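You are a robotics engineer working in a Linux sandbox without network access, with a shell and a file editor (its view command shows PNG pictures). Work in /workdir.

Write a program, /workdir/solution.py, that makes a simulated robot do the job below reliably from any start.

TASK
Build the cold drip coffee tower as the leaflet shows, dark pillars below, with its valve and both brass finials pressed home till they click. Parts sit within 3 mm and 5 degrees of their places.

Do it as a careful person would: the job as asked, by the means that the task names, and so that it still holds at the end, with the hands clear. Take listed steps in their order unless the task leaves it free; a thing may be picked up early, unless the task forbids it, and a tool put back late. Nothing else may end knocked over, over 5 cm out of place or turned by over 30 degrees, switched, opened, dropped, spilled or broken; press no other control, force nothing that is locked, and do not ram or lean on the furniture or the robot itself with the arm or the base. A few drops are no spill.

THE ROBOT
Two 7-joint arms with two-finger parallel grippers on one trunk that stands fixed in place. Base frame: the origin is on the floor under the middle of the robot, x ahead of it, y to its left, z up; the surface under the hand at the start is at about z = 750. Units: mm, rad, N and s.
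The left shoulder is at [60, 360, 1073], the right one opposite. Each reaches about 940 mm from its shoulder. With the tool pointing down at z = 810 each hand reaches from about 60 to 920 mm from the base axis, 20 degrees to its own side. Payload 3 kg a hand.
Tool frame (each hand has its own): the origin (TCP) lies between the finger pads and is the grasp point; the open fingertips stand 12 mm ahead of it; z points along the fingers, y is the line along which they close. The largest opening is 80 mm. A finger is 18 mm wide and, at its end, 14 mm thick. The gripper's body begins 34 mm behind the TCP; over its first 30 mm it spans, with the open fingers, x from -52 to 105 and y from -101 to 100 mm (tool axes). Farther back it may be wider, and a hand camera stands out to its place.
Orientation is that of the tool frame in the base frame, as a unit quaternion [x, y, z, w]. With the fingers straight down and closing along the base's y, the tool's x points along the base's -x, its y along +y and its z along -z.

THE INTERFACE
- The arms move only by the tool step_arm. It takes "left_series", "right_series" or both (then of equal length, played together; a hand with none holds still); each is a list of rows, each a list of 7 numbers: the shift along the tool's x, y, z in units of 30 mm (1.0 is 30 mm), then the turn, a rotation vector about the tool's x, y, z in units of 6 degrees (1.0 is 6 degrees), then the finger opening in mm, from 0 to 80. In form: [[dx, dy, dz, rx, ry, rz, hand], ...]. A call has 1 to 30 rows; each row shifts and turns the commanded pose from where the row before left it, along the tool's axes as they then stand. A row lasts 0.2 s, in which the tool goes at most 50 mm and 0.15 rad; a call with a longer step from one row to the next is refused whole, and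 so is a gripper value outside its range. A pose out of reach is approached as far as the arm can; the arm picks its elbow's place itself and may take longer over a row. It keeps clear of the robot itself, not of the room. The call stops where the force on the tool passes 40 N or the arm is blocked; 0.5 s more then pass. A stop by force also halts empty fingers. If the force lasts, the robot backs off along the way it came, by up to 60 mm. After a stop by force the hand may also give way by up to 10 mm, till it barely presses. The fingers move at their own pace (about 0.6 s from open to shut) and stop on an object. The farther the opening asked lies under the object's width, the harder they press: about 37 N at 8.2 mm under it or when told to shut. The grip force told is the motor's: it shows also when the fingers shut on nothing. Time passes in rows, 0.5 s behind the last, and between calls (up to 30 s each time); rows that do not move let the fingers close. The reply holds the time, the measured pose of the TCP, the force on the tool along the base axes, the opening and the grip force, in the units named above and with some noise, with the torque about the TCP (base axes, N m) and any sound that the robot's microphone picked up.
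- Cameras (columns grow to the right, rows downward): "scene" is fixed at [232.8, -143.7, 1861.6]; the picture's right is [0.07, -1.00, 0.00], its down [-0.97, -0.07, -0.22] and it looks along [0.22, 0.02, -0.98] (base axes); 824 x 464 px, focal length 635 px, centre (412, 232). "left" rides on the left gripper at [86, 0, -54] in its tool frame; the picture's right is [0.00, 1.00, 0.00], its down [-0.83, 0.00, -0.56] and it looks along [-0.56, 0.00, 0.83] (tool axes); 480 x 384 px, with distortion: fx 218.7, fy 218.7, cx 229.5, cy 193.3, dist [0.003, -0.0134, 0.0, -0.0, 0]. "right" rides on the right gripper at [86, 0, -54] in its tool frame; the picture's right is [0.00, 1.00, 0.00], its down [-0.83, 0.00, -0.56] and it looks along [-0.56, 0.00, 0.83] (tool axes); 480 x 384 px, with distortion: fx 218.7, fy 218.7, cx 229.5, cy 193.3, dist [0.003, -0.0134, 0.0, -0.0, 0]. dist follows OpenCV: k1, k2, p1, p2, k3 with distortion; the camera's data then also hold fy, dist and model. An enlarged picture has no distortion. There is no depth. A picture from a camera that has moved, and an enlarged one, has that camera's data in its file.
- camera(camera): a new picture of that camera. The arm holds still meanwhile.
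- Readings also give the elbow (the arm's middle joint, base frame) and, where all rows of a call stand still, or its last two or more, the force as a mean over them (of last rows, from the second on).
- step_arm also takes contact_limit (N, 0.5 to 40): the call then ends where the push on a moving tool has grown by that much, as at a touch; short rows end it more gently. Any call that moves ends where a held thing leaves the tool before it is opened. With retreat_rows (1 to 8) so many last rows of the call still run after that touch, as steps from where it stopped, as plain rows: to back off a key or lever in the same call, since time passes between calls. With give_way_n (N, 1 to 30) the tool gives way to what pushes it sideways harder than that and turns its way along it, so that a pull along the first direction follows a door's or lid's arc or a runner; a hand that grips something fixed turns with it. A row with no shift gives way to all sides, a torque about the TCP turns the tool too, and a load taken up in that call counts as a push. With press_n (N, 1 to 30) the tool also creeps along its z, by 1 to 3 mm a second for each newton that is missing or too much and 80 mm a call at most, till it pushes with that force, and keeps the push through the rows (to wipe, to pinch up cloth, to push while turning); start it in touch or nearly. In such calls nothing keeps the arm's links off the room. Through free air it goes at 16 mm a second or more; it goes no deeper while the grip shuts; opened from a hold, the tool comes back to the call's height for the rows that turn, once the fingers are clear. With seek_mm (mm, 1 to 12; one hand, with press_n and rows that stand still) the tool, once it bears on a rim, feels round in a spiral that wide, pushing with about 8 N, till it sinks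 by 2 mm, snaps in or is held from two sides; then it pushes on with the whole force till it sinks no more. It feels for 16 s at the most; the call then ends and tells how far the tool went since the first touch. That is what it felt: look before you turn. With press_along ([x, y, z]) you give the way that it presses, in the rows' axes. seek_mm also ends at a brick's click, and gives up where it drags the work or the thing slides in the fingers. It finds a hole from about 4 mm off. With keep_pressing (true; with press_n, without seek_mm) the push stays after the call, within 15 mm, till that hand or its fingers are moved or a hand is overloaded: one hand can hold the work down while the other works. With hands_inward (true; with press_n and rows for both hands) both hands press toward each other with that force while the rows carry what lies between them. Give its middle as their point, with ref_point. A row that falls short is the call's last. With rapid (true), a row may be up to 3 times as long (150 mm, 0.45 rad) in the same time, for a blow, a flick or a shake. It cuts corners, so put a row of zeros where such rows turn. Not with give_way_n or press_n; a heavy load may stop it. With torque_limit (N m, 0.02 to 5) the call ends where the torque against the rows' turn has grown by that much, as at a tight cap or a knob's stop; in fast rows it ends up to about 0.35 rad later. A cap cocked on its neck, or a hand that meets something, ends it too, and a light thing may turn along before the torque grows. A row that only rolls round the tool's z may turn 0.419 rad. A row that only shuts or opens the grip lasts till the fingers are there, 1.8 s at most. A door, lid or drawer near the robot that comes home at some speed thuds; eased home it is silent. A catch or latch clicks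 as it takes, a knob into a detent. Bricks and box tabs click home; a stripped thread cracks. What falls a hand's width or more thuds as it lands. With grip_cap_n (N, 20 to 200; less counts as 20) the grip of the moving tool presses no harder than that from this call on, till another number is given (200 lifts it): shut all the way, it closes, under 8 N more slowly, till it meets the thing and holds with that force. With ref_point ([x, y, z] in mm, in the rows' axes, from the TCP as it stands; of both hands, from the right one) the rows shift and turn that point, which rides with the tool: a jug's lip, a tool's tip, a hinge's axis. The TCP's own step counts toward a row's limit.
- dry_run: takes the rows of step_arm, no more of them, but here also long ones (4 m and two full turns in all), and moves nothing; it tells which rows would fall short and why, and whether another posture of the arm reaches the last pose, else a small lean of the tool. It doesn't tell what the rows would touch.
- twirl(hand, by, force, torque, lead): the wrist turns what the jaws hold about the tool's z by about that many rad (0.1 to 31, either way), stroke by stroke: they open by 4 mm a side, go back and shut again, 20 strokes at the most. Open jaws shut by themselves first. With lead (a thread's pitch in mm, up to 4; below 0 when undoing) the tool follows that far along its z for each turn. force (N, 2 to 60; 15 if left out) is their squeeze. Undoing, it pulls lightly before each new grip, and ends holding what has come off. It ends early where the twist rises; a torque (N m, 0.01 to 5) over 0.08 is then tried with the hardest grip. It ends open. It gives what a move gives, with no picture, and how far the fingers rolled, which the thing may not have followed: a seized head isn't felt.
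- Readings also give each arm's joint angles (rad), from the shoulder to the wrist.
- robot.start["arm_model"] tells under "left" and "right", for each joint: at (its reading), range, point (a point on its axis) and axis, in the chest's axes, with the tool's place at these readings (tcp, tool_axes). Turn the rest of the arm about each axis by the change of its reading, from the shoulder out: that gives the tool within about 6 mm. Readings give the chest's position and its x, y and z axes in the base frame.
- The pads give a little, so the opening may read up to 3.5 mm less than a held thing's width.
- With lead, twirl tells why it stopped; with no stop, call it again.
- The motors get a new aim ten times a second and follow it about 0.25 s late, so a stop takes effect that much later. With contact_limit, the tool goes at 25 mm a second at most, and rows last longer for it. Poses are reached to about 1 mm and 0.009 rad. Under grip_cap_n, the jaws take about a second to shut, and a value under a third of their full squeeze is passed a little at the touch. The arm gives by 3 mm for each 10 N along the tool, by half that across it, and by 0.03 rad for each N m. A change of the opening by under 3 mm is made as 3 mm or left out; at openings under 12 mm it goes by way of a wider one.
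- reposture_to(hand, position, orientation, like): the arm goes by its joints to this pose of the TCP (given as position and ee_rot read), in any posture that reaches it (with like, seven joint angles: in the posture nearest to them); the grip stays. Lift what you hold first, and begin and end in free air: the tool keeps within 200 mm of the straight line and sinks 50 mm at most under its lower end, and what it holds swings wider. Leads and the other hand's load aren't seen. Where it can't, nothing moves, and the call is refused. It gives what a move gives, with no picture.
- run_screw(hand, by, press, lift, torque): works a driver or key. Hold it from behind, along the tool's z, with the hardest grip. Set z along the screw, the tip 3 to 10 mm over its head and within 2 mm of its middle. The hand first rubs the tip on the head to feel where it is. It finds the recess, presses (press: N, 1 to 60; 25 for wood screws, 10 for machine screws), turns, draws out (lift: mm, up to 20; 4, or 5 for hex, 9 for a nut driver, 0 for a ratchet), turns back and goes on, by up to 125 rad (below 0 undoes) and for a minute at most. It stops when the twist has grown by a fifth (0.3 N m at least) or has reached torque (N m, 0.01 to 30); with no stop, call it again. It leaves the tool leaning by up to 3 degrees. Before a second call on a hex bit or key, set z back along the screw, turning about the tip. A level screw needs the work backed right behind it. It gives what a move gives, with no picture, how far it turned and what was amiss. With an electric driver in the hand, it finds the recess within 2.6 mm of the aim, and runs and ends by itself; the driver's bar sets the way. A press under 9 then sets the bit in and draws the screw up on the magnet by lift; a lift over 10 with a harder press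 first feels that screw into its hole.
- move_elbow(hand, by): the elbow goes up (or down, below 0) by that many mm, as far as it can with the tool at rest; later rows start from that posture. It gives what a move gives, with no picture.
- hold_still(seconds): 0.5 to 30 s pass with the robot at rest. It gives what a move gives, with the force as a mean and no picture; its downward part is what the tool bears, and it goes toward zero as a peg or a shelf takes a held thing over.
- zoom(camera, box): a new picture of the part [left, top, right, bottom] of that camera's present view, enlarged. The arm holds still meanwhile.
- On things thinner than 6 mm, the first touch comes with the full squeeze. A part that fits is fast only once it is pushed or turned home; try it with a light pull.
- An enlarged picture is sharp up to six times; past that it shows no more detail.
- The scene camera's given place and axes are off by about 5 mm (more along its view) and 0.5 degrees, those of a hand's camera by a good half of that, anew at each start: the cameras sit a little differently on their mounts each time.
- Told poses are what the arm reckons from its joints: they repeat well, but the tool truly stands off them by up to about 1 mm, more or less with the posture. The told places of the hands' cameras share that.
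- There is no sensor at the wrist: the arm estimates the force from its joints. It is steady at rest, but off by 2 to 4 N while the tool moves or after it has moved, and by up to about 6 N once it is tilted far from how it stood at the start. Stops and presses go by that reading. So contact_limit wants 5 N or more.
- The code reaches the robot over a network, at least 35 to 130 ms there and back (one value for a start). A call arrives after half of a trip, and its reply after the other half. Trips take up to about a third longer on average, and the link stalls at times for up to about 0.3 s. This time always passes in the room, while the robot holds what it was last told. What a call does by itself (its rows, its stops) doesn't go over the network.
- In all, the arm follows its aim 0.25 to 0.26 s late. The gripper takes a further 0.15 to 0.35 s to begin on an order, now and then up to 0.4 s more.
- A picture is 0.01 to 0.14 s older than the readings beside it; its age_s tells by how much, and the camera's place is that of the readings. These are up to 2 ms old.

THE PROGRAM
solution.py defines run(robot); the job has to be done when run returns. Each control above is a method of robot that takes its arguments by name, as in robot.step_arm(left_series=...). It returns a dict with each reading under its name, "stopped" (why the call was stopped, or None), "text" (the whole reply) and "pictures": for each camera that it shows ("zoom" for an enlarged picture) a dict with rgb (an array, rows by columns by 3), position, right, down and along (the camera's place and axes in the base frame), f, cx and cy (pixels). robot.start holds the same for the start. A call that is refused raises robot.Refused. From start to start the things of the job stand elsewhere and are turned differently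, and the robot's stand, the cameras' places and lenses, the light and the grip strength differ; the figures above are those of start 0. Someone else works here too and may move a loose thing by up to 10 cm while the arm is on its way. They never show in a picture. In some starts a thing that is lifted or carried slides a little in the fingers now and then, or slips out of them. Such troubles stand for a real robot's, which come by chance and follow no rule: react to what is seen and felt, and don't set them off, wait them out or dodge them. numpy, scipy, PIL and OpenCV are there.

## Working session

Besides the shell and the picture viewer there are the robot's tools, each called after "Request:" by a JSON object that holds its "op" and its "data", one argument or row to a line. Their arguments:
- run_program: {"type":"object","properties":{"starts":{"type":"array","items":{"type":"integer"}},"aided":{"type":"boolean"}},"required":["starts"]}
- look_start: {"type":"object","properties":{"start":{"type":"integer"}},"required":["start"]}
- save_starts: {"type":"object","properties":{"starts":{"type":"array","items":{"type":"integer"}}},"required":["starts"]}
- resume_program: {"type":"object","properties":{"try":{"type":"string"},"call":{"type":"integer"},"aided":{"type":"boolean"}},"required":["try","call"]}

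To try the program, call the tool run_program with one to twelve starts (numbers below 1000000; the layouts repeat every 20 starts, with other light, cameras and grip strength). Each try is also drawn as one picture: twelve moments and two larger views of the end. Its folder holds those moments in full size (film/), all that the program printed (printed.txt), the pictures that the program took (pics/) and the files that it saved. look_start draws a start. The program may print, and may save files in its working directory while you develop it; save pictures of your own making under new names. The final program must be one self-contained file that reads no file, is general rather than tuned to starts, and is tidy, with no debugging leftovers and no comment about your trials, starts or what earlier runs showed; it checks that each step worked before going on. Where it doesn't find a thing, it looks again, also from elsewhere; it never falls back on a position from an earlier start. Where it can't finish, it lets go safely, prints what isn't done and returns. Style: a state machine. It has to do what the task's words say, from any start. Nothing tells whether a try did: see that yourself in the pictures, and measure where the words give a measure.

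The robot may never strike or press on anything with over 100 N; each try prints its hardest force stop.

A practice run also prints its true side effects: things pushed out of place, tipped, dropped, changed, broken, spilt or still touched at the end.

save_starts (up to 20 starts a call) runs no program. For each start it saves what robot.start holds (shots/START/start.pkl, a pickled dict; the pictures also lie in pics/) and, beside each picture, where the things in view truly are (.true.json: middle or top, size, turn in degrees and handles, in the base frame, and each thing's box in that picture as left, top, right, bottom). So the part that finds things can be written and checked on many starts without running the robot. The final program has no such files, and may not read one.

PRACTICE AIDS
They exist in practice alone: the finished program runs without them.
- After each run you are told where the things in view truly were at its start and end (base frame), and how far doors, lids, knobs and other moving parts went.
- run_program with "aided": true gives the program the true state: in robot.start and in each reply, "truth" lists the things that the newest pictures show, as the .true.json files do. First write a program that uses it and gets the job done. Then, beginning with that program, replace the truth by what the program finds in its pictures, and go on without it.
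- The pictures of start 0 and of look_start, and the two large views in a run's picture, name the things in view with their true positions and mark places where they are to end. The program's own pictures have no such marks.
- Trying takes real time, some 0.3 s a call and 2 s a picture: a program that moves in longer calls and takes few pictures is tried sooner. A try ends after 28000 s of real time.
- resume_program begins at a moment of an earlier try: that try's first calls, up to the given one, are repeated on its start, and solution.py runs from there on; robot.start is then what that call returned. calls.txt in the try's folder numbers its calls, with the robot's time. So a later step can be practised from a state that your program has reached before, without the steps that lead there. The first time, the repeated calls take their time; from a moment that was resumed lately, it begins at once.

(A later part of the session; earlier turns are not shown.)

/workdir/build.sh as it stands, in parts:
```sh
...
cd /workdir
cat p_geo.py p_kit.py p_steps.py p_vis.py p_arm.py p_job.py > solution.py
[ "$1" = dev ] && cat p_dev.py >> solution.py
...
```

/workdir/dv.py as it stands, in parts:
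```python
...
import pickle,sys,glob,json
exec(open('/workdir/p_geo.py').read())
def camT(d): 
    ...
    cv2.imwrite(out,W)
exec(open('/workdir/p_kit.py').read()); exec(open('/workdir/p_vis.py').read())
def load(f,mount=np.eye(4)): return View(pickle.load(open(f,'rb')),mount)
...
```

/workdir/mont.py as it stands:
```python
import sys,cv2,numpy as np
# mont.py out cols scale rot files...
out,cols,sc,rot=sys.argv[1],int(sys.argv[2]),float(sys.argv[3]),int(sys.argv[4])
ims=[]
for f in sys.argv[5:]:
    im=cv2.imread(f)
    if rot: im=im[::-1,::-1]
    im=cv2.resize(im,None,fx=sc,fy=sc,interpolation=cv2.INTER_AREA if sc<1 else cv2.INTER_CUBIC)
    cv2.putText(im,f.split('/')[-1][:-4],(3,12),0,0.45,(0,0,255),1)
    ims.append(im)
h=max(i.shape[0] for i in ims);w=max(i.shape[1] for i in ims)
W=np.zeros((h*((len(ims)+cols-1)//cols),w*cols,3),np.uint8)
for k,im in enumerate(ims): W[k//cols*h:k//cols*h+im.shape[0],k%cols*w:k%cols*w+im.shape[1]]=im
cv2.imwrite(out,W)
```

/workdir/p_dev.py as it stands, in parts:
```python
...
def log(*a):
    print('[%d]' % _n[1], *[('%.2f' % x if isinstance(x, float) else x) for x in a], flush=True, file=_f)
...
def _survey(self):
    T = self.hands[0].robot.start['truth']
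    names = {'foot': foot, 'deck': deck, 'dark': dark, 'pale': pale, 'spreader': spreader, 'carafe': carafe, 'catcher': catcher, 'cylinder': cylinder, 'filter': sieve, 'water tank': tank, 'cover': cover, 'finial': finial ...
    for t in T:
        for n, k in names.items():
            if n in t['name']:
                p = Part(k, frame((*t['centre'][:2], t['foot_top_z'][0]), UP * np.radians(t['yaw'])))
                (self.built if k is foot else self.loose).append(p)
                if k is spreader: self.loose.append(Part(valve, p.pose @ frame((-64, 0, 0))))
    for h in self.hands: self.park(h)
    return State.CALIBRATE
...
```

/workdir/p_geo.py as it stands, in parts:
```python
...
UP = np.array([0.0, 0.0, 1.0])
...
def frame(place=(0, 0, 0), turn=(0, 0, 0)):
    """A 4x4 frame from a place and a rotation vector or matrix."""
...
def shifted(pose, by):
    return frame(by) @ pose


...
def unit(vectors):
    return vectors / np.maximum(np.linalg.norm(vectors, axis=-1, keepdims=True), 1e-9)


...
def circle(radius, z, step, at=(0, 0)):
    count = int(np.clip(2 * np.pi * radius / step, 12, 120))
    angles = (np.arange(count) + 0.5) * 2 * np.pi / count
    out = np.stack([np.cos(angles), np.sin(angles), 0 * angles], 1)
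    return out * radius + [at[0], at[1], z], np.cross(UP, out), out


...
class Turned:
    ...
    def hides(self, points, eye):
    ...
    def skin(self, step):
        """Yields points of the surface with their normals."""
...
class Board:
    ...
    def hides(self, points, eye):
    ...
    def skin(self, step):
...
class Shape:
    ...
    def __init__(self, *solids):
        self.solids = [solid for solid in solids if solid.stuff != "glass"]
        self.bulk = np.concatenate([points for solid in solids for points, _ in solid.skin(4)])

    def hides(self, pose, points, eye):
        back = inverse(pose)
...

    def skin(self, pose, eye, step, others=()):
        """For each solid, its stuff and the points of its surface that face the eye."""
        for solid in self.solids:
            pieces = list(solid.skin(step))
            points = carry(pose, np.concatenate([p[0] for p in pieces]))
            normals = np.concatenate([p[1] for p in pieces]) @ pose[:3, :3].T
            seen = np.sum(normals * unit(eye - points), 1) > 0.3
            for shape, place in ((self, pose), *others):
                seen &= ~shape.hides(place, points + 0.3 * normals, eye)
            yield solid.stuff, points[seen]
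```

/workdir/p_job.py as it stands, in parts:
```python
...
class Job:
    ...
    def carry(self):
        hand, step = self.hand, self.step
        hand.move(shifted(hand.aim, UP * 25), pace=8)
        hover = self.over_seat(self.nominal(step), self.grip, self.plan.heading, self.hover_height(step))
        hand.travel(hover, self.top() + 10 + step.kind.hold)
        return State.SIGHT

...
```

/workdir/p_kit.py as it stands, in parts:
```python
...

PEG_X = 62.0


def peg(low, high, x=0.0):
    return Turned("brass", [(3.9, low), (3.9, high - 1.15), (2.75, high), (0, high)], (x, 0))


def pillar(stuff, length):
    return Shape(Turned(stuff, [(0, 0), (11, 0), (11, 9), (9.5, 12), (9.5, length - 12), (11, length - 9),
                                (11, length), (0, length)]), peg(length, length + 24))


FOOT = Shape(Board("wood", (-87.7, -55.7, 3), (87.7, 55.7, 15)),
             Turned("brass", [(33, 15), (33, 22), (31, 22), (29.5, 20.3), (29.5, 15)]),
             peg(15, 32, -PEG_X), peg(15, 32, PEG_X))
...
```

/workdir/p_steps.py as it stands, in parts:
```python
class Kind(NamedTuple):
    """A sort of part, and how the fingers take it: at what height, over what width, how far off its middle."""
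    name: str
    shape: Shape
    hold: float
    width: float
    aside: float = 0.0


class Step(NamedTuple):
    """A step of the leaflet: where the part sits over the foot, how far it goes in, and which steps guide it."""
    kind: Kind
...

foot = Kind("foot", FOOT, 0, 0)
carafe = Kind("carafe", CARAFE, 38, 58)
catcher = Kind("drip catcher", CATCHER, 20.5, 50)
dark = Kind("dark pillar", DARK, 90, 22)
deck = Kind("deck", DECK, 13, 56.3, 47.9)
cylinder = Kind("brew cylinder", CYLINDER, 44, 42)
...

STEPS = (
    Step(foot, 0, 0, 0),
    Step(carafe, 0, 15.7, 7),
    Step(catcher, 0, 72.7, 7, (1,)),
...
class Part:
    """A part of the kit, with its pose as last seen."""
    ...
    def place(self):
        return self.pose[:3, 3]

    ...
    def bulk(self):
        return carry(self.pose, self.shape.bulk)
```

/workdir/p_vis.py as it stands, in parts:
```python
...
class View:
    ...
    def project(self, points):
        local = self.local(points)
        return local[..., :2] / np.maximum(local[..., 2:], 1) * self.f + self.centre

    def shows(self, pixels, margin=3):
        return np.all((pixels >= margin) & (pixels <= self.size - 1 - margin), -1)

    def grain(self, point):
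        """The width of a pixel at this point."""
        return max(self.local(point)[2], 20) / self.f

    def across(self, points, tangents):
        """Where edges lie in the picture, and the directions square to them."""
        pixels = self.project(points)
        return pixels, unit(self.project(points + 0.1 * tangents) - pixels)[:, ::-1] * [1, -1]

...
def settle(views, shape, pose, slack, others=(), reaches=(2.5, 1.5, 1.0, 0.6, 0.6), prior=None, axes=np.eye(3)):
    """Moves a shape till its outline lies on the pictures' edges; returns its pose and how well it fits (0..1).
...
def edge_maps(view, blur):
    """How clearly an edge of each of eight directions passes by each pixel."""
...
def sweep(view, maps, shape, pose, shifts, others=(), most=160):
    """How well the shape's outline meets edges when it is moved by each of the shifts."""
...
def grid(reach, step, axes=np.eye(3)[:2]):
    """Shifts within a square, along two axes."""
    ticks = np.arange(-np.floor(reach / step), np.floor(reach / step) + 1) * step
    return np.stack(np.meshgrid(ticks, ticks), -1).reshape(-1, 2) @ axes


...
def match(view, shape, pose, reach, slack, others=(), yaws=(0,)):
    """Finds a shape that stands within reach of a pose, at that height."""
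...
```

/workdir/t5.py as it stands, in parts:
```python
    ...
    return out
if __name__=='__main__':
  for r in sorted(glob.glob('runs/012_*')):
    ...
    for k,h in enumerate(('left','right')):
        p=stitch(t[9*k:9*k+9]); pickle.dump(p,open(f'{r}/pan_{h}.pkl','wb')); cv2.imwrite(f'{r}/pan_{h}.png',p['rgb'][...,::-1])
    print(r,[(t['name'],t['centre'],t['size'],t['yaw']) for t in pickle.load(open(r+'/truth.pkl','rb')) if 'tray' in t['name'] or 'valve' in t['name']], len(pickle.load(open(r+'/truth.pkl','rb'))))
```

Request:
{"op": "run_program", "data": {
  "starts": [15,12,2],
  "aided": true
}}

```text
start 15: the program ran to its end; ended at 377 s after 412 calls; force stops 0; side effects: none; picture: runs/019_start15/film.png
truly, at the start (base frame, mm): drip tower foot middle [500.0, 55.0, 766.0], turned -90.0 degrees; tower deck middle [445.0, 439.0, 766.0], turned -88.0 degrees; tower deck middle [361.0, 437.0, 766.0], turned -88.0 degrees; long dark pillar middle [453.0, 324.0, 812.0], turned -88.0 degrees; long dark pillar middle [455.0, 260.0, 812.0], turned -88.0 degrees; short pale pillar middle [387.0, 322.0, 802.0], turned -88.0 degrees; short pale pillar middle [389.0, 258.0, 802.0], turned -88.0 degrees; white drip spreader middle [315.0, 259.0, 762.0], turned -88.0 degrees; glass carafe middle [435.0, -125.0, 786.0], turned -90.0 degrees; black drip catcher middle [331.0, -126.0, 762.0], turned -90.0 degrees; glass brew cylinder middle [435.0, -225.0, 782.0], turned -90.0 degrees; steel coffee filter middle [331.0, -226.0, 778.0], turned -90.0 degrees; glass water tank middle [436.0, -329.0, 785.0], turned -90.0 degrees; wooden tank cover middle [332.0, -330.0, 765.0], turned -90.0 degrees; brass finial middle [294.0, 485.0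, 767.0], turned -88.0 degrees; brass finial middle [296.0, 423.0, 767.0], turned -88.0 degrees
truly, at the end (base frame, mm): drip tower foot middle [500.0, 57.0, 766.0], turned -90.0 degrees; tower deck middle [445.0, 439.0, 766.0], turned -88.0 degrees; tower deck middle [361.0, 437.0, 766.0], turned -88.0 degrees; long dark pillar middle [453.0, 324.0, 812.0], turned -88.0 degrees; long dark pillar middle [455.0, 260.0, 812.0], turned -88.0 degrees; short pale pillar middle [387.0, 322.0, 802.0], turned -88.0 degrees; short pale pillar middle [389.0, 258.0, 802.0], turned -88.0 degrees; white drip spreader middle [315.0, 259.0, 762.0], turned -88.0 degrees; glass carafe middle [435.0, -66.0, 786.0], turned -89.0 degrees; black drip catcher middle [330.0, -103.0, 762.0], turned -88.0 degrees; glass brew cylinder middle [437.0, -201.0, 782.0], turned -89.0 degrees; steel coffee filter middle [333.0, -202.0, 778.0], turned -88.0 degrees; glass water tank middle [440.0, -305.0, 785.0], turned -89.0 degrees; wooden tank cover middle [336.0, -306.0, 765.0], turned -88.0 degrees; brass finial middle [294.0, 485.0, 767.0], turned -88.0 degrees; brass finial middle [296.0, 423.0, 767.0], turned -88.0 degrees
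no stick

start 12: the program ran to its end; ended at 408 s after 406 calls; force stops 0; side effects: none; picture: runs/019_start12/film.png
truly, at the start (base frame, mm): drip tower foot middle [711.0, -49.0, 766.0], turned -104.0 degrees; tower deck middle [644.0, 325.0, 766.0], turned -87.0 degrees; tower deck middle [560.0, 320.0, 766.0], turned -87.0 degrees; long dark pillar middle [654.0, 209.0, 812.0], turned -87.0 degrees; long dark pillar middle [658.0, 145.0, 812.0], turned -87.0 degrees; short pale pillar middle [588.0, 205.0, 802.0], turned -87.0 degrees; short pale pillar middle [592.0, 142.0, 802.0], turned -87.0 degrees; white drip spreader middle [518.0, 141.0, 762.0], turned -87.0 degrees; glass carafe middle [635.0, -235.0, 786.0], turned -91.0 degrees; black drip catcher middle [531.0, -233.0, 762.0], turned -91.0 degrees; glass brew cylinder middle [634.0, -335.0, 782.0], turned -91.0 degrees; steel coffee filter middle [530.0, -333.0, 778.0], turned -91.0 degrees; glass water tank middle [632.0, -439.0, 785.0], turned -91.0 degrees; wooden tank cover middle [528.0, -437.0, 765.0], turned -91.0 degrees; brass finial middle [491.0, 366.0, 767.0], turned -87.0 degrees; brass finial middle [495.0, 304.0, 767.0], turned -87.0 degrees
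truly, at the end (base frame, mm): drip tower foot middle [711.0, -49.0, 766.0], turned -104.0 degrees; tower deck middle [644.0, 325.0, 766.0], turned -87.0 degrees; tower deck middle [560.0, 320.0, 766.0], turned -87.0 degrees; long dark pillar middle [654.0, 209.0, 812.0], turned -87.0 degrees; long dark pillar middle [658.0, 145.0, 812.0], turned -87.0 degrees; short pale pillar middle [588.0, 205.0, 802.0], turned -87.0 degrees; short pale pillar middle [592.0, 142.0, 802.0], turned -87.0 degrees; white drip spreader middle [518.0, 141.0, 762.0], turned -87.0 degrees; glass carafe middle [633.0, -228.0, 786.0], turned -89.0 degrees; black drip catcher middle [531.0, -233.0, 762.0], turned -91.0 degrees; glass brew cylinder middle [634.0, -335.0, 782.0], turned -91.0 degrees; steel coffee filter middle [530.0, -333.0, 778.0], turned -91.0 degrees; glass water tank middle [632.0, -439.0, 785.0], turned -91.0 degrees; wooden tank cover middle [528.0, -437.0, 765.0], turned -91.0 degrees; brass finial middle [491.0, 366.0, 767.0], turned -87.0 degrees; brass finial middle [495.0, 304.0, 767.0], turned -87.0 degrees
no stick

start 2: the program ran to its end; ended at 375 s after 412 calls; force stops 0; side effects: none; picture: runs/019_start2/film.png
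truly, at the start (base frame, mm): drip tower foot middle [649.0, -49.0, 766.0], turned 2.0 degrees; tower deck middle [599.0, 406.0, 766.0], turned -89.0 degrees; tower deck middle [515.0, 404.0, 766.0], turned -89.0 degrees; long dark pillar middle [606.0, 290.0, 812.0], turned -89.0 degrees; long dark pillar middle [607.0, 226.0, 812.0], turned -89.0 degrees; short pale pillar middle [540.0, 288.0, 802.0], turned -89.0 degrees; short pale pillar middle [541.0, 224.0, 802.0], turned -89.0 degrees; white drip spreader middle [467.0, 227.0, 762.0], turned -89.0 degrees; glass carafe middle [590.0, -199.0, 786.0], turned -88.0 degrees; black drip catcher middle [486.0, -202.0, 762.0], turned -88.0 degrees; glass brew cylinder middle [593.0, -299.0, 782.0], turned -88.0 degrees; steel coffee filter middle [489.0, -302.0, 778.0], turned -88.0 degrees; glass water tank middle [595.0, -403.0, 785.0], turned -88.0 degrees; wooden tank cover middle [491.0, -406.0, 765.0], turned -88.0 degrees; brass finial middle [448.0, 452.0, 767.0], turned -89.0 degrees; brass finial middle [449.0, 390.0, 767.0], turned -89.0 degrees
truly, at the end (base frame, mm): drip tower foot middle [649.0, -49.0, 766.0], turned 2.0 degrees; tower deck middle [599.0, 406.0, 766.0], turned -89.0 degrees; tower deck middle [515.0, 404.0, 766.0], turned -89.0 degrees; long dark pillar middle [606.0, 290.0, 812.0], turned -89.0 degrees; long dark pillar middle [607.0, 226.0, 812.0], turned -89.0 degrees; short pale pillar middle [540.0, 288.0, 802.0], turned -89.0 degrees; short pale pillar middle [541.0, 224.0, 802.0], turned -89.0 degrees; white drip spreader middle [467.0, 227.0, 762.0], turned -89.0 degrees; glass carafe middle [587.0, -283.0, 786.0], turned -88.0 degrees; black drip catcher middle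 [486.0, -202.0, 762.0], turned -88.0 degrees; glass brew cylinder middle [588.0, -369.0, 782.0], turned -80.0 degrees; steel coffee filter middle [489.0, -302.0, 778.0], turned -88.0 degrees; glass water tank middle [598.0, -421.0, 785.0], turned -91.0 degrees; wooden tank cover middle [491.0, -406.0, 765.0], turned -88.0 degrees; brass finial middle [448.0, 452.0, 767.0], turned -89.0 degrees; brass finial middle [449.0, 390.0, 767.0], turned -89.0 degrees
no stick
```

```bash
cd /workdir; for r in runs/019_*; do echo $r; tail -4 $r/log.txt; done
```

```text
runs/019_start12
[393] 86 -0.19 [ 0.04 -0.04  0.31] 58.00 0.93 [-0.13  0.74 -0.53] 0.09
[397] 87 -9.18 [ 0.56 -0.44  0.87] 56.80 0.91 [-0.01 -0.06 -0.66] 0.08
[401] 88 0.48 [-0.39 -0.65  0.23] 58.00 0.92 [-0.12 -0.05 -0.54] 0.09
[405] 89 -3.96 [ 0.25 -0.   -0.44] 57.60 0.92 [-0.08  0.19 -0.5 ] 0.08
runs/019_start15
[399] 86 -0.19 [ 0.04 -0.04  0.31] 57.90 0.88 [0.22 0.32 0.43] 0.12
[403] 87 -9.18 [ 0.56 -0.44  0.87] 57.00 0.89 [-0.18  0.29  0.37] 0.15
[407] 88 0.48 [-0.39 -0.65  0.23] 57.90 0.88 [-0.08 -0.18  0.29] 0.14
[411] 89 -3.96 [ 0.25 -0.   -0.44] 57.90 0.90 [0.28 0.6  0.4 ] 0.13
runs/019_start2
[399] 86 -0.19 [ 0.04 -0.04  0.31] 58.00 0.94 [-0.29 -1.04  0.23] 0.58
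[403] 87 -9.18 [ 0.56 -0.44  0.87] 56.70 0.93 [ 0.24 -0.63  0.41] 0.57
[407] 88 0.48 [-0.39 -0.65  0.23] 58.00 0.93 [-0.09 -1.64  0.18] 0.56
[411] 89 -3.96 [ 0.25 -0.   -0.44] 57.70 0.95 [ 0.14 -0.4   0.25] 0.57
```

```bash
cd /workdir; python - <<'E'
import re,glob,numpy as np
for r in sorted(glob.glob('runs/019_*')):
    L=[[float(x) for x in re.findall(r'-?\d+\.?\d*',l)] for l in open(r+'/log.txt') if 'right' not in l and 'left' not in l]
    L=np.array([l for l in L if len(l)==12])
    print(r,len(L),'width',L[:,6].min(),L[:,6].max(),'fit',L[:,7].min(),'dy mean/min/max',L[:,9].mean().round(2),L[:,9].min(),L[:,9].max(),'tilt max',L[:,11].max())
    print(open(r+'/log.txt').readlines()[:2])
E
python mont.py v/a.png 2 0.6 1 runs/019_start15/pan_left.png runs/019_start15/pan_right.png runs/019_start12/pan_left.png runs/019_start12/pan_right.png
```

```text
runs/019_start12 90 width 56.0 58.0 fit 0.9 dy mean/min/max 0.07 -1.06 1.59 tilt max 0.11
['[32] right 5 0.95 [710.87 -49.1  749.58] [ 2.72 -0.4  -0.4 ] [-0.07 -0.07  0.14]\n', '[41] left 4 0.91 [711.06 -49.81 750.79] [ 0.34 -1.62  1.59] [-0.04 -0.23  0.34]\n']
runs/019_start15 90 width 56.1 57.9 fit 0.78 dy mean/min/max 0.65 -0.55 1.69 tilt max 0.37
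['[34] right 6 0.94 [499.76  55.39 750.49] [2.02 3.76 1.65] [ 0.07  0.19 -0.  ]\n', '[47] left 6 0.94 [500.12  54.72 750.66] [3.12 0.5  4.27] [-0.3   0.15 -0.05]\n']
runs/019_start2 90 width 55.9 58.0 fit 0.75 dy mean/min/max -0.93 -1.93 0.61 tilt max 0.68
['[34] right 6 0.83 [649.24 -49.27 750.02] [-0.9   2.19  2.92] [ 0.61 -0.47  0.51]\n', '[47] left 6 0.91 [649.32 -49.31 750.76] [ 1.65 -1.75 -1.76] [ 0.34 -0.18  0.35]\n']
```

View /workdir/v/a.png

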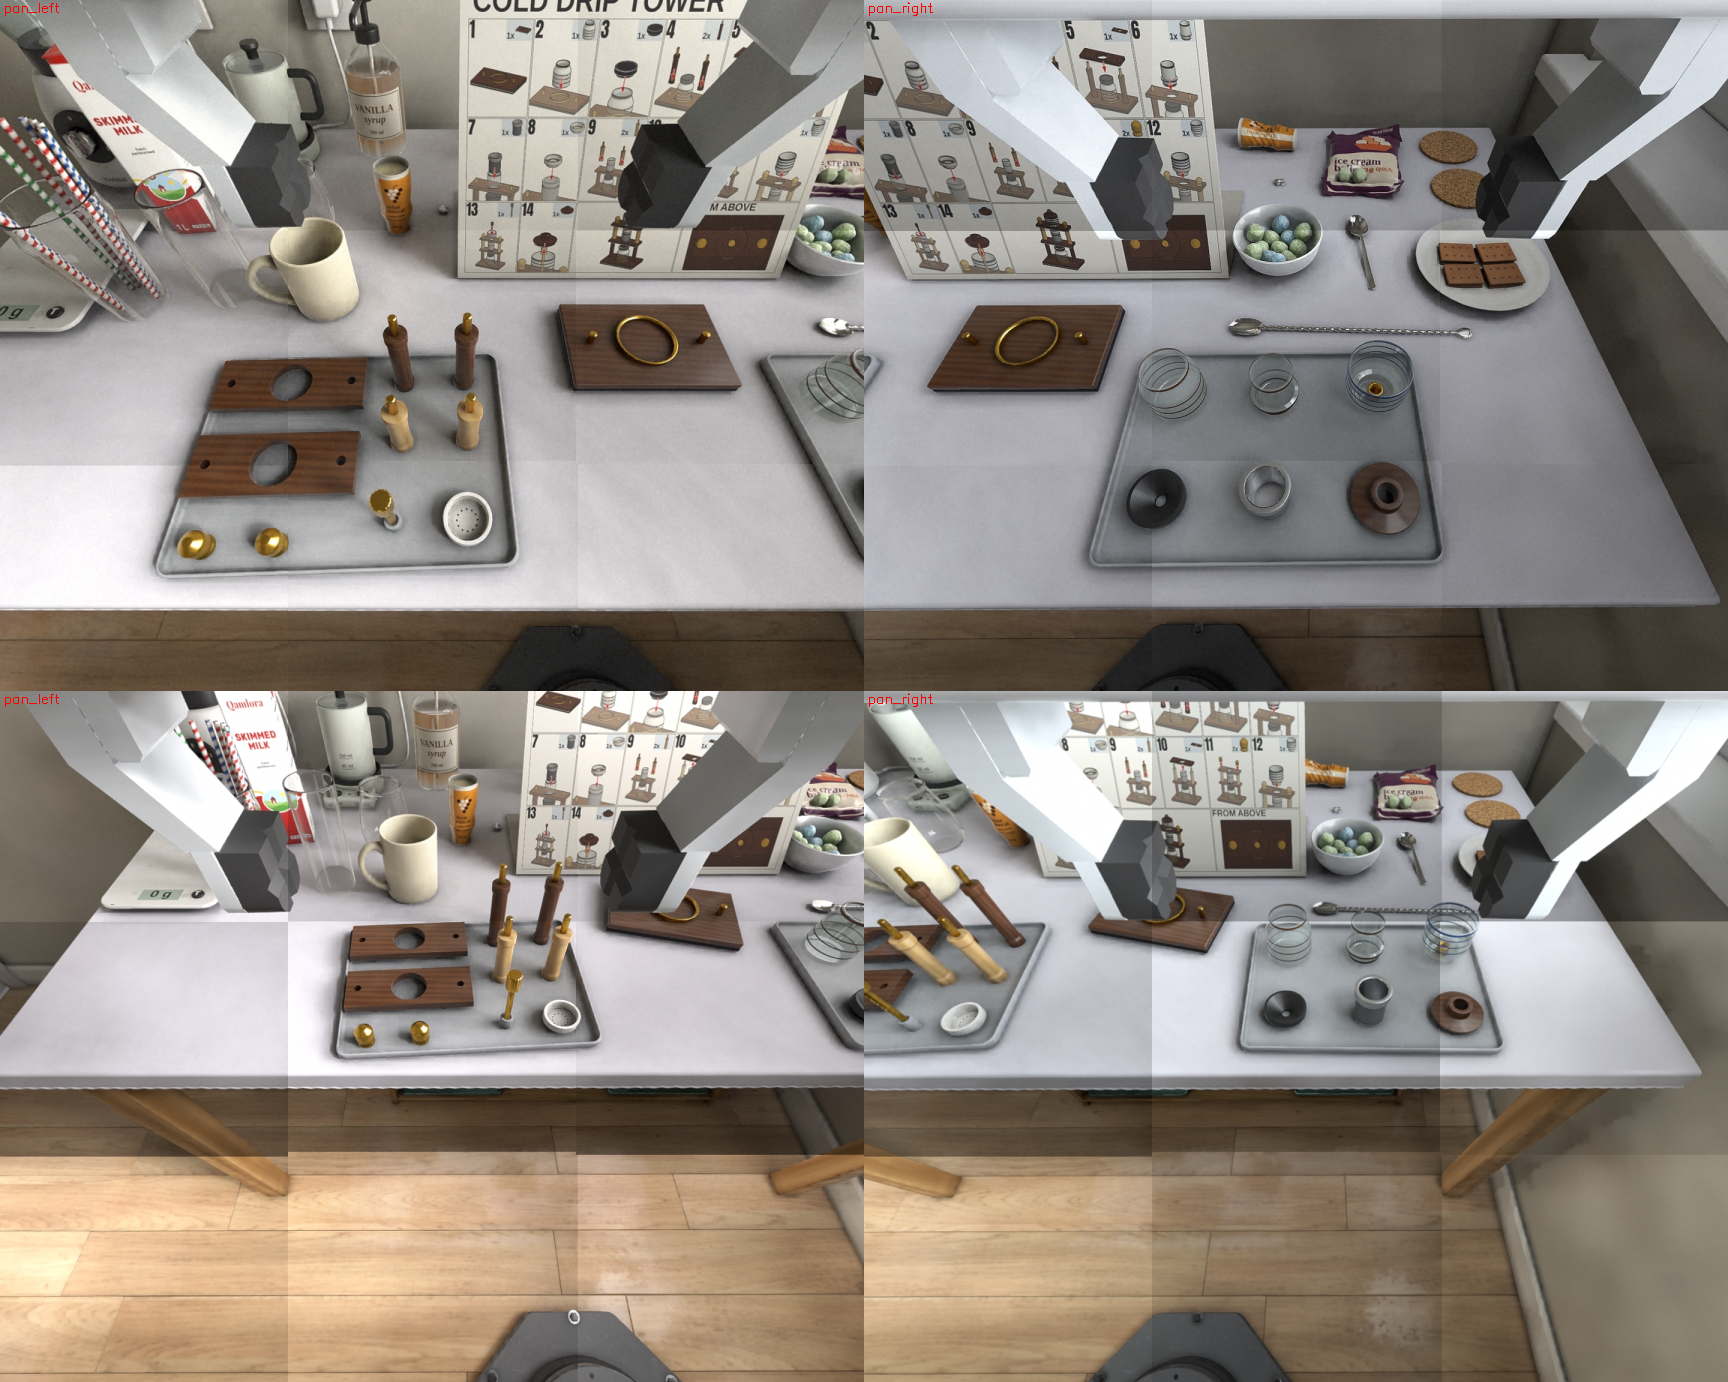

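```bash
cd /workdir; grep -n "deck" runs/013_start2/log.txt | head; awk '/deck/{c++} c==1' runs/013_start2/log.txt | head -24; head -2 runs/013_start2/log.txt; echo; grep -E "held|err" runs/013_start2/log.txt | head -14
```

```text
56:[110] deck left 1.00 0.00 -87.83
141:[235] deck left 1.00 0.00 -89.45
[110] deck left 1.00 0.00 -87.83
[112] hover 0.97 [ 0.93 -0.2   0.22]
[115] low 0.85 [ 0.58 -0.47  0.18] err [-0.96 -0.23 -1.33]
[116] width 53.60 56.30 [-0.3  0.   3.3]
[119] held 0.81 [ 0.87  0.9  -0.26] [ 0.03 -0.09  0.24] 53.60
[120] board 0.82 [0.11 0.18 0.68] -0.07
[121] guide 0.97 [ 0.14 -0.6   0.02] [ 0.62 -0.42  0.02]
[122] guide 0.97 [-0.33 -0.52 -0.  ] [-0.36 -0.74 -0.  ]
[123]  miss [-0.49 -0.51  0.94] [-0.23  0.18 -0.07] [-1.  -0.2  0.9]
[124]  miss [ 0.51  0.09 -0.06] [-0.23  0.18 -0.07] [-0.1  1.  -0.2]
[125]  miss [-0.49 -0.31  0.54] [-0.23  0.18 -0.07] [0.3 0.5 0. ]
[126]  at 20 [ 0.47 -0.54 23.59] [-0.2  0.3  6.7] 
[127]  at 3 [ 0.56 -0.09 23.42] [-0.2 -0.7  0.9] STOP
[131] check 0.20 [-1.97  0.69  0.85] 0.90
[131] brew cylinder right 0.00 0.00 -0.00
[134] hover 0.90 [-0.23 -0.15  0.56]
[137] low 0.94 [ 0.18 -0.67  0.02] err [ 0.18 -1.88  1.26]
[138] width 42.40 42 [ 0.9 -0.3  1.4]
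[141] held 0.90 [ 0.21 -0.47 -0.1 ] [ 0.19  0.01 -0.  ] 42.40
[142] board 0.26 [-3.63  5.47 -0.08] -0.51
[143]  miss [-1.09 -1.38 -7.95] [-0.17  0.01  0.24] [ 0.5 -0.5 13.1]
[144]  miss [1.72 0.96 8.26] [ 0.29 -0.11  0.01] [1.5 0.  7.3]
[145]  miss [1.1  0.45 5.86] [0.17 0.12 0.01] [0.4 0.4 3. ]
[146]  at 10 [ 0.2   0.16 12.65] [-0.2  0.4 -1.4] 
[14] right 6 0.93 [648.98 -49.18 750.2 ] [-2.7   0.53  2.6 ] [ 0.16  0.08 -0.09]
[27] left 6 0.93 [649.49 -48.97 750.19] [ 0.22 -2.24 -1.08] [ 0.25  0.24 -0.08]

[33] low 0.91 [ 0.01 -0.13 -0.14] err [ 0.69  0.08 -0.31]
[37] held 0.82 [ 0.24 -0.47  0.03] [ 0.09  0.05 -0.  ] 58.00
[53] low 0.91 [-0.01 -0.16  0.31] err [0.36 0.12 0.47]
[57] held 0.90 [-0.16 -0.43 -0.08] [-0.05  0.09 -0.  ] 48.90
[75] low 0.96 [ 0.26 -0.27  0.25] err [-1.32 -0.77 -1.11]
[79] held 0.91 [ 0.54 -0.76 -0.24] [-0.31  0.92  0.01] 19.80
[95] low 0.95 [ 0.65 -0.11  0.21] err [-0.67 -0.05 -0.56]
[99] held 0.91 [-0.53 -0.65 -0.08] [ 0.08  0.55 -0.  ] 19.80
[115] low 0.85 [ 0.58 -0.47  0.18] err [-0.96 -0.23 -1.33]
[119] held 0.81 [ 0.87  0.9  -0.26] [ 0.03 -0.09  0.24] 53.60
[137] low 0.94 [ 0.18 -0.67  0.02] err [ 0.18 -1.88  1.26]
[141] held 0.90 [ 0.21 -0.47 -0.1 ] [ 0.19  0.01 -0.  ] 42.40
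[156] low 0.86 [-0.16 -0.37  0.22] err [ 0.26 -0.37 -0.37]
[160] held 0.85 [ 0.15 -0.28 -0.04] [0.09 0.08 0.  ] 40.60
```

```bash
cd /workdir
sed -i 's/Kind("carafe", CARAFE, 38, 58)/Kind("carafe", CARAFE, 32.5, 58)/' p_steps.py
cat > t7.py <<'E'
from dv import *
import time
exec(open('p_steps.py').read())
np.set_printoptions(precision=2,suppress=True,linewidth=200)
NAMES={'foot': foot, 'deck': deck, 'dark': dark, 'pale': pale, 'spreader': spreader, 'carafe': carafe, 'catcher': catcher, 'cylinder': cylinder, 'filter': sieve, 'water tank': tank, 'cover': cover, 'finial': finial}
def truth(r):
    out=[]
    for t in pickle.load(open(r+'/truth.pkl','rb')):
        for n,k in NAMES.items():
            if n in t['name']:
                p=Part(k,frame((*t['centre'][:2], t['foot_top_z'][0]), UP*np.radians(t['yaw']))); out.append(p)
                if k is spreader: out.append(Part(valve,p.pose@frame((-64,0,0))))
    return out
def scan(view, kind, level, centres, maps):
    board = kind in (foot, deck)
    step, cell = (5, 80) if board else (2.5, 40)
    shifts = grid(cell, step)
    found = []
    for c in centres[board]:
        best=[]
        for yaw in np.radians(np.arange(0,180,5)) if board else (0,):
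            pose = frame((*c[:2], level), UP*yaw)
            s = sweep(view, maps[board], kind.shape, pose, shifts, most=100)
            best.append((s.max(), shifted(pose, shifts[s.argmax()])))
        found.append(max(best,key=lambda b:b[0]))
    found.sort(key=lambda b:-b[0])
    out=[]
    for s,p in found:
        if all(np.linalg.norm(p[:3,3]-q[:3,3])>15 for _,q in out): out.append((s,p))
    return out[:6]
if __name__=='__main__':
  for r in sys.argv[1:]:
    T=truth(r); res={}
    for h in ('left','right'):
        t0=time.time()
        v=load(f'{r}/pan_{h}.pkl'); sg=1 if h=='left' else -1
        mid=np.array([500,sg*270,750.])
        centres={False:[c for c in mid+grid(330,80) if 250<c[0]<780],True:[c for c in mid+grid(330,160) if 250<c[0]<780]}
        g=v.grain(mid)
        maps={False:edge_maps(v,1.5/g),True:edge_maps(v,3.5/g)}
        for k in list(NAMES.values())+[valve]:
            level={foot:750,deck:761}.get(k,754)
            for s,p in scan(v,k,level,centres,maps):
                q,fit=settle([v],k.shape,p,np.array([9,9,2,.003,.003,.1]),reaches=(4,2.5,1.5,1.0,1.0))
                ok=min([np.linalg.norm((t.place-q[:3,3])[:2]) for t in T if t.kind is k] or [99])
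                near=min(T,key=lambda t:np.linalg.norm((t.place-q[:3,3])[:2]))
                res.setdefault(k.name,[]).append((h,s,fit,ok,q,near.kind.name if np.linalg.norm((near.place-q[:3,3])[:2])<40 else '-'))
        print(h,'%.0fs'%(time.time()-t0),end=' ')
    print(r)
    pickle.dump(res,open(r+'/cands.pkl','wb'))
    for n,L in res.items():
        good=[f'{s:.2f}/{f:.2f}({e:.0f})' for h,s,f,e,q,w in L if e<9]
        bad=sorted([l for l in L if l[3]>=9],key=lambda l:-l[2])[:2]
        print('  %-14s'%n,' '.join(good),' | ',' '.join(f'{s:.2f}/{f:.2f}[{w}]' for h,s,f,e,q,w in bad))
E
python t7.py runs/019_start15 runs/019_start12
```

```text
left 20s right 20s runs/019_start15
  foot           0.68/0.88(6) 0.67/0.90(6)  |  0.36/0.44[-] 0.37/0.38[water tank]
  deck           0.61/0.94(5) 0.58/0.86(4)  |  0.40/0.45[foot] 0.39/0.44[drip spreader]
  dark pillar    0.55/0.93(5) 0.53/0.89(4)  |  0.42/0.69[-] 0.38/0.69[pale pillar]
  pale pillar    0.51/0.89(6) 0.46/0.86(6)  |  0.49/0.77[dark pillar] 0.40/0.75[dark pillar]
  drip spreader  0.54/0.77(6)  |  0.34/0.63[water tank] 0.51/0.58[coffee filter]
  carafe         0.65/0.88(6)  |  0.51/0.74[water tank] 0.43/0.54[drip spreader]
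  drip catcher   0.57/0.92(5)  |  0.59/0.81[brew cylinder] 0.54/0.75[carafe]
  brew cylinder  0.61/0.85(4)  |  0.46/0.60[carafe] 0.36/0.54[water tank]
  coffee filter  0.54/0.85(4)  |  0.35/0.59[-] 0.34/0.59[brew cylinder]
  water tank     0.60/0.83(5)  |  0.43/0.59[carafe] 0.31/0.48[foot]
  tank cover     0.72/0.94(5)  |  0.44/0.67[carafe] 0.44/0.66[water tank]
  finial         0.53/0.95(4) 0.50/0.91(4)  |  0.47/0.70[tank cover] 0.31/0.65[-]
  valve          0.44/0.85(4)  |  0.30/0.65[-] 0.41/0.61[dark pillar]
left 20s right 20s runs/019_start12
  foot           0.45/0.55(3) 0.39/0.45(6)  |  0.34/0.40[carafe] 0.29/0.36[-]
  deck           0.62/0.95(1) 0.61/0.93(1)  |  0.37/0.42[drip spreader] 0.35/0.41[-]
  dark pillar    0.57/0.94(5) 0.48/0.88(5)  |  0.40/0.70[pale pillar] 0.38/0.69[pale pillar]
  pale pillar    0.55/0.96(4) 0.51/0.94(3)  |  0.55/0.87[dark pillar] 0.49/0.79[dark pillar]
  drip spreader  0.61/0.93(2)  |  0.43/0.62[brew cylinder] 0.35/0.61[-]
  carafe         0.58/0.78(3)  |  0.34/0.62[water tank] 0.23/0.48[-]
  drip catcher   0.65/0.91(3)  |  0.52/0.69[brew cylinder] 0.48/0.65[-]
  brew cylinder  0.57/0.88(3)  |  0.38/0.56[carafe] 0.31/0.53[-]
  coffee filter  0.57/0.84(3)  |  0.30/0.62[brew cylinder] 0.28/0.56[carafe]
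  water tank     0.47/0.80(2)  |  0.30/0.46[carafe] 0.24/0.45[deck]
  tank cover     0.63/0.76(5)  |  0.45/0.73[carafe] 0.38/0.64[-]
  finial         0.58/0.93(4) 0.56/0.95(4)  |  0.44/0.72[pale pillar] 0.32/0.57[coffee filter]
  valve          0.51/0.89(4)  |  0.41/0.62[-] 0.37/0.55[pale pillar]
```

```bash
cd /workdir && cat > t8.py <<'E'
from t7 import *
S={}
for r in sorted(glob.glob('runs/019_*')+glob.glob('runs/012_*')):
    T=truth(r)
    for h in ('left','right'):
        v=load(f'{r}/pan_{h}.pkl')
        for t in T:
            if (t.place[1]-T[0].place[1])*(1 if h=='left' else -1)<-10: continue
            q,fit=match(v,t.shape,t.pose,9,np.array([9,9,2,.003,.003,.03]))
            if fit<.7: continue
            R=np.linalg.norm(t.shape.bulk[:,:2],axis=1).max()
            ring=carry(q,circle(R+10,0,3)[0])
            def samp(P):
                px=v.project(P); px=px[v.shows(px)].round().astype(int); return v.rgb[px[:,1],px[:,0]]
            ref=np.median(samp(ring),0)
            for stuff,P in t.shape.skin(q,v.eye,2):
                if len(P)>8:
                    c=np.log((np.median(samp(P),0)+8)/(ref+8))
                    S.setdefault((t.kind.name,stuff),[]).append([c[1],c[0]-c[1],c[1]-c[2]])
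for k,a in S.items():
    a=np.array(a); print('%-32s'%str(k),len(a),'min',a.min(0),'max',a.max(0))
E
python t8.py
```

```text
('foot', 'wood')                 11 min [-1.11  0.1   0.06] max [-0.43  0.35  0.33]
('foot', 'brass')                33 min [nan nan nan] max [nan nan nan]
('deck', 'wood')                 18 min [-0.63  0.19  0.2 ] max [-0.3   0.37  0.35]
('dark pillar', 'wood')          18 min [-0.94  0.14  0.02] max [-0.52  0.33  0.22]
('dark pillar', 'brass')         18 min [-0.67  0.13  0.58] max [-0.11  0.36  1.01]
('pale pillar', 'pale')          18 min [-0.45 -0.    0.15] max [0.07 0.21 0.34]
('pale pillar', 'brass')         18 min [-0.63  0.1   0.64] max [-0.13  0.33  1.  ]
('drip spreader', 'white')       9 min [-0.04 -0.01  0.01] max [0.32 0.03 0.05]
('valve', 'brass')               9 min [-0.85  0.2   0.64] max [-0.33  0.29  1.01]
('finial', 'brass')              18 min [-0.51  0.17  0.61] max [-0.31  0.27  0.89]
('drip catcher', 'black')        9 min [-1.14  0.02 -0.  ] max [-1.05  0.03  0.02]
('coffee filter', 'steel')       7 min [-0.54 -0.01 -0.01] max [0.12 0.02 0.03]
('water tank', 'blue')           6 min [-0.75 -0.21 -0.27] max [-0.46 -0.07 -0.13]
('water tank', 'brass')          8 min [-0.64  0.05 -0.03] max [-0.35  0.43  1.41]
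('tank cover', 'wood')           9 min [-0.82  0.19  0.1 ] max [-0.55  0.28  0.2 ]
('carafe', 'paint')              8 min [-0.86  0.04  0.04] max [-0.29  0.28  0.16]
('brew cylinder', 'paint')       6 min [-0.92  0.05  0.04] max [-0.57  0.16  0.11]
numpy/_core/fromnumeric.py:3860: RuntimeWarning: Mean of empty slice.
  return _methods._mean(a, axis=axis, dtype=dtype,
numpy/_core/_methods.py:136: RuntimeWarning: invalid value encountered in divide
  ret = um.true_divide(
```

```bash
cd /workdir && cp p_job.py old_job.py && python - <<'E'
import re
s=open('p_steps.py').read()
s=s.replace('''    """A sort of part, and how the fingers take it: at what height, over what width, how far off its middle."""
    name: str
    shape: Shape
    hold: float
    width: float
    aside: float = 0.0
''','''    """A sort of part, and how the fingers take it: at what height, over what width, how far off its middle.

    rest is how high over the table it waits."""
    name: str
    shape: Shape
    hold: float
    width: float
    aside: float = 0.0
    rest: float = 4.0
''')
s=s.replace('Kind("foot", FOOT, 0, 0)','Kind("foot", FOOT, 0, 0, rest=0)').replace('DECK, 13, 56.3, 47.9)','DECK, 13, 56.3, aside=47.9, rest=11)')
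s=s.replace('''

STEPS = (''','''
BOARDS = foot, deck

STEPS = (''')
open('p_steps.py','w').write(s)
s=open('p_kit.py').read()
s=s.replace('''PEG_X = 62.0
''','''PEG_X = 62.0

# How each stuff stands out from a grey ground, as logarithms: brightness, red over green, green over blue.
COLOURS = {
    "wood": ((-1.4, 0.1, 0.0), (-0.25, 0.45, 0.4)),
    "pale": ((-0.5, -0.02, 0.13), (0.15, 0.25, 0.45)),
    "brass": ((-1.0, 0.05, 0.5), (0.1, 0.45, 1.5)),
    "white": ((-0.2, -0.06, -0.06), (0.5, 0.06, 0.08)),
    "steel": ((-0.75, -0.06, -0.06), (0.2, 0.06, 0.08)),
    "black": ((-1.8, -0.08, -0.08), (-0.85, 0.08, 0.08)),
    "blue": ((-1.0, -0.3, -0.35), (-0.2, -0.03, -0.05)),
    "paint": ((-1.2, 0.0, 0.0), (-0.15, 0.35, 0.25)),
}
''')
open('p_kit.py','w').write(s)
s=open('p_geo.py').read()
a=s.index('    def skin(self, pose, eye, step, others=()):')
s=s[:a]+'''    def face(self, pose, eye):
        """The points on the surface of the main solid that the eye sees."""
        pieces = list(self.solids[0].skin(2))
        points = carry(pose, np.concatenate([p[0] for p in pieces]))
        normals = np.concatenate([p[1] for p in pieces]) @ pose[:3, :3].T
        facing = np.sum(normals * unit(eye - points), 1) > 0.3
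        return points[facing & ~self.hides(pose, points + 0.3 * normals, eye)]
'''
s=s.replace('''solid.skin(4)])
''','''solid.skin(4)])
        self.radius = np.linalg.norm(self.bulk[:, :2], axis=1).max()
''')
open('p_geo.py','w').write(s)
s=open('p_vis.py').read()
s=s.replace('''    def across(self, points, tangents):''','''    def colour(self, points):
        """The typical colour at these points, as logarithms: brightness, red over green, green over blue."""
        pixels = self.project(points)
        columns, rows = pixels[self.shows(pixels)].round().astype(int).T
        if len(rows) < 5:
            return np.full(3, np.nan)
        red, green, blue = np.log(np.median(self.rgb[rows, columns], 0) + 8)
        return np.array([green, red - green, green - blue])

    def across(self, points, tangents):''')
s+='''

def likeness(view, shape, pose):
    """How well the colour at this pose suits the shape (0..1)."""
    ground = circle(shape.radius + 10, pose[2, 3], 3, pose[:2, 3])[0]
    colour = view.colour(shape.face(pose, view.eye)) - view.colour(ground)
    off = (colour - np.clip(colour, *COLOURS[shape.solids[0].stuff])) / [0.3, 0.15, 0.2]
    return float(np.nan_to_num(1 / (1 + off @ off)))


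def scan(view, shape, cells, cell, yaws, maps):
    """The likeliest poses of a standing shape in square cells round the given places, each with its merit."""
    shifts, peaks = grid(cell / 2, cell / 32), []
    for place in cells:
        poses = [frame(place, UP * yaw) for yaw in yaws]
        scores = np.array([sweep(view, maps, shape, pose, shifts, most=100) for pose in poses])
        for _ in range(2):
            turn, shift = np.unravel_index(scores.argmax(), scores.shape)
            peaks.append((scores[turn, shift], shifted(poses[turn], shifts[shift])))
            scores[:, np.linalg.norm(shifts - shifts[shift], axis=1) < 25] = 0
    tried = []
    for _, pose in sorted(peaks, key=lambda peak: -peak[0]):
        if len(tried) < 10 and all(np.linalg.norm(pose[:3, 3] - place) > 12 for place in tried):
            tried.append(pose[:3, 3])
            pose, fit = settle([view], shape, pose, [9, 9, 0.01, 0, 0, 0.1], reaches=(4, 2.5, 1.5, 1.0, 1.0))
            yield fit * likeness(view, shape, pose), pose
'''
open('p_vis.py','w').write(s)
E
cat > t9.py <<'E'
from t7 import truth,NAMES
from dv import *
import time
exec(open('p_steps.py').read())
def cells(spot,reach,cell,level): return [c for c in grid(reach,cell)+[*spot[:2],level] if 250<c[0]<800]
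for r in sys.argv[1:]:
    T=truth(r); res={}
    for h in ('left','right'):
        v=load(f'{r}/pan_{h}.pkl'); sg=1 if h=='left' else -1
        mid=np.array([500,sg*270,750.]); g=v.grain(mid)
        maps={False:edge_maps(v,1.5/g),True:edge_maps(v,3.5/g)}
        for k in {s.kind for s in STEPS}:
            b=k in BOARDS; cell=160 if b else 80
            for m,q in scan(v,k.shape,cells(mid,330,cell,750+k.rest),cell,np.radians(np.arange(0,180,5)) if b else [0],maps[b]):
                ok=min([np.linalg.norm((t.place-q[:3,3])[:2]) for t in T if t.kind.name==k.name] or [99])
                near=min(T,key=lambda t:np.linalg.norm((t.place-q[:3,3])[:2]))
                res.setdefault(k.name,[]).append((m,ok,near.kind.name[-5:] if np.linalg.norm((near.place-q[:3,3])[:2])<40 else '-'))
    out=r[-8:]+' '
    for n,L in sorted(res.items()):
        cnt=sum(s.kind.name==n for s in STEPS)
        good=sorted([m for m,e,w in L if e<10],reverse=True)+[0,0]; bad=max([l for l in L if l[1]>=10] or [(0,0,'')])
        out+=f'{n.split()[0][:4] if "pil" in n else n.split()[-1][:4]} {good[cnt-1]*100:.0f}/{bad[0]*100:.0f}{"["+bad[2]+"]" if bad[0]>.6 else ""}  '
    print(out,flush=True)
E
(python t9.py runs/019_* runs/012_start101 runs/012_start111 > /tmp/a.txt 2>&1 &) ; python t9.py runs/012_start112 runs/012_start115 runs/012_start118 runs/012_start122; sleep 50; cat /tmp/a.txt
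```

```text
start112 cyli 75/52  cara 66/50  filt 63/55  dark 93/66[illar]  deck 94/43  catc 77/17  spre 86/57  fini 91/41  foot 38/30  pale 80/74[illar]  cove 73/37  valv 82/21  tank 68/34  
start115 cyli 0/48  cara 79/40  filt 82/61[inder]  dark 71/41  deck 50/49  catc 93/25  spre 72/66[ilter]  fini 63/59  foot 82/39  pale 76/79[illar]  cove 92/40  valv 82/18  tank 0/40  
start118 cyli 75/54  cara 83/63[ tank]  filt 70/54  dark 89/48  deck 83/35  catc 95/14  spre 79/64[ tank]  fini 94/53  foot 75/34  pale 89/77[illar]  cove 91/49  valv 84/15  tank 75/33  
start122 cyli 74/52  cara 76/44  filt 70/54  dark 78/61[illar]  deck 70/51  catc 84/16  spre 78/58  fini 72/37  foot 22/32  pale 87/79[illar]  cove 80/43  valv 86/59  tank 74/41  
_start12 cyli 88/58  cara 79/56  filt 84/60[inder]  dark 88/59  deck 91/41  catc 89/27  spre 93/61[-]  fini 93/69[illar]  foot 55/35  pale 93/66[-]  cove 75/43  valv 88/21  tank 80/41  
_start15 cyli 85/60  cara 87/71[ tank]  filt 84/59  dark 87/60  deck 79/41  catc 90/16  spre 77/61[ tank]  fini 89/51  foot 90/36  pale 84/71[illar]  cove 91/47  valv 84/17  tank 83/37  
9_start2 cyli 86/47  cara 82/53  filt 81/55  dark 82/73[-]  deck 86/37  catc 90/18  spre 89/63[ilter]  fini 84/65[illar]  foot 78/34  pale 88/72[-]  cove 82/37  valv 83/24  tank 82/35  
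start101 cyli 0/44  cara 0/42  filt 79/56  dark 84/64[illar]  deck 55/46  catc 88/37  spre 78/65[ tank]  fini 83/42  foot 57/37  pale 87/58  cove 77/41  valv 76/60  tank 49/41  
start111 cyli 0/45  cara 79/42  filt 72/58  dark 90/48  deck 64/46  catc 90/21  spre 83/59  fini 83/43  foot 87/35  pale 82/78[illar]  cove 93/43  valv 84/11  tank 0/35  
```

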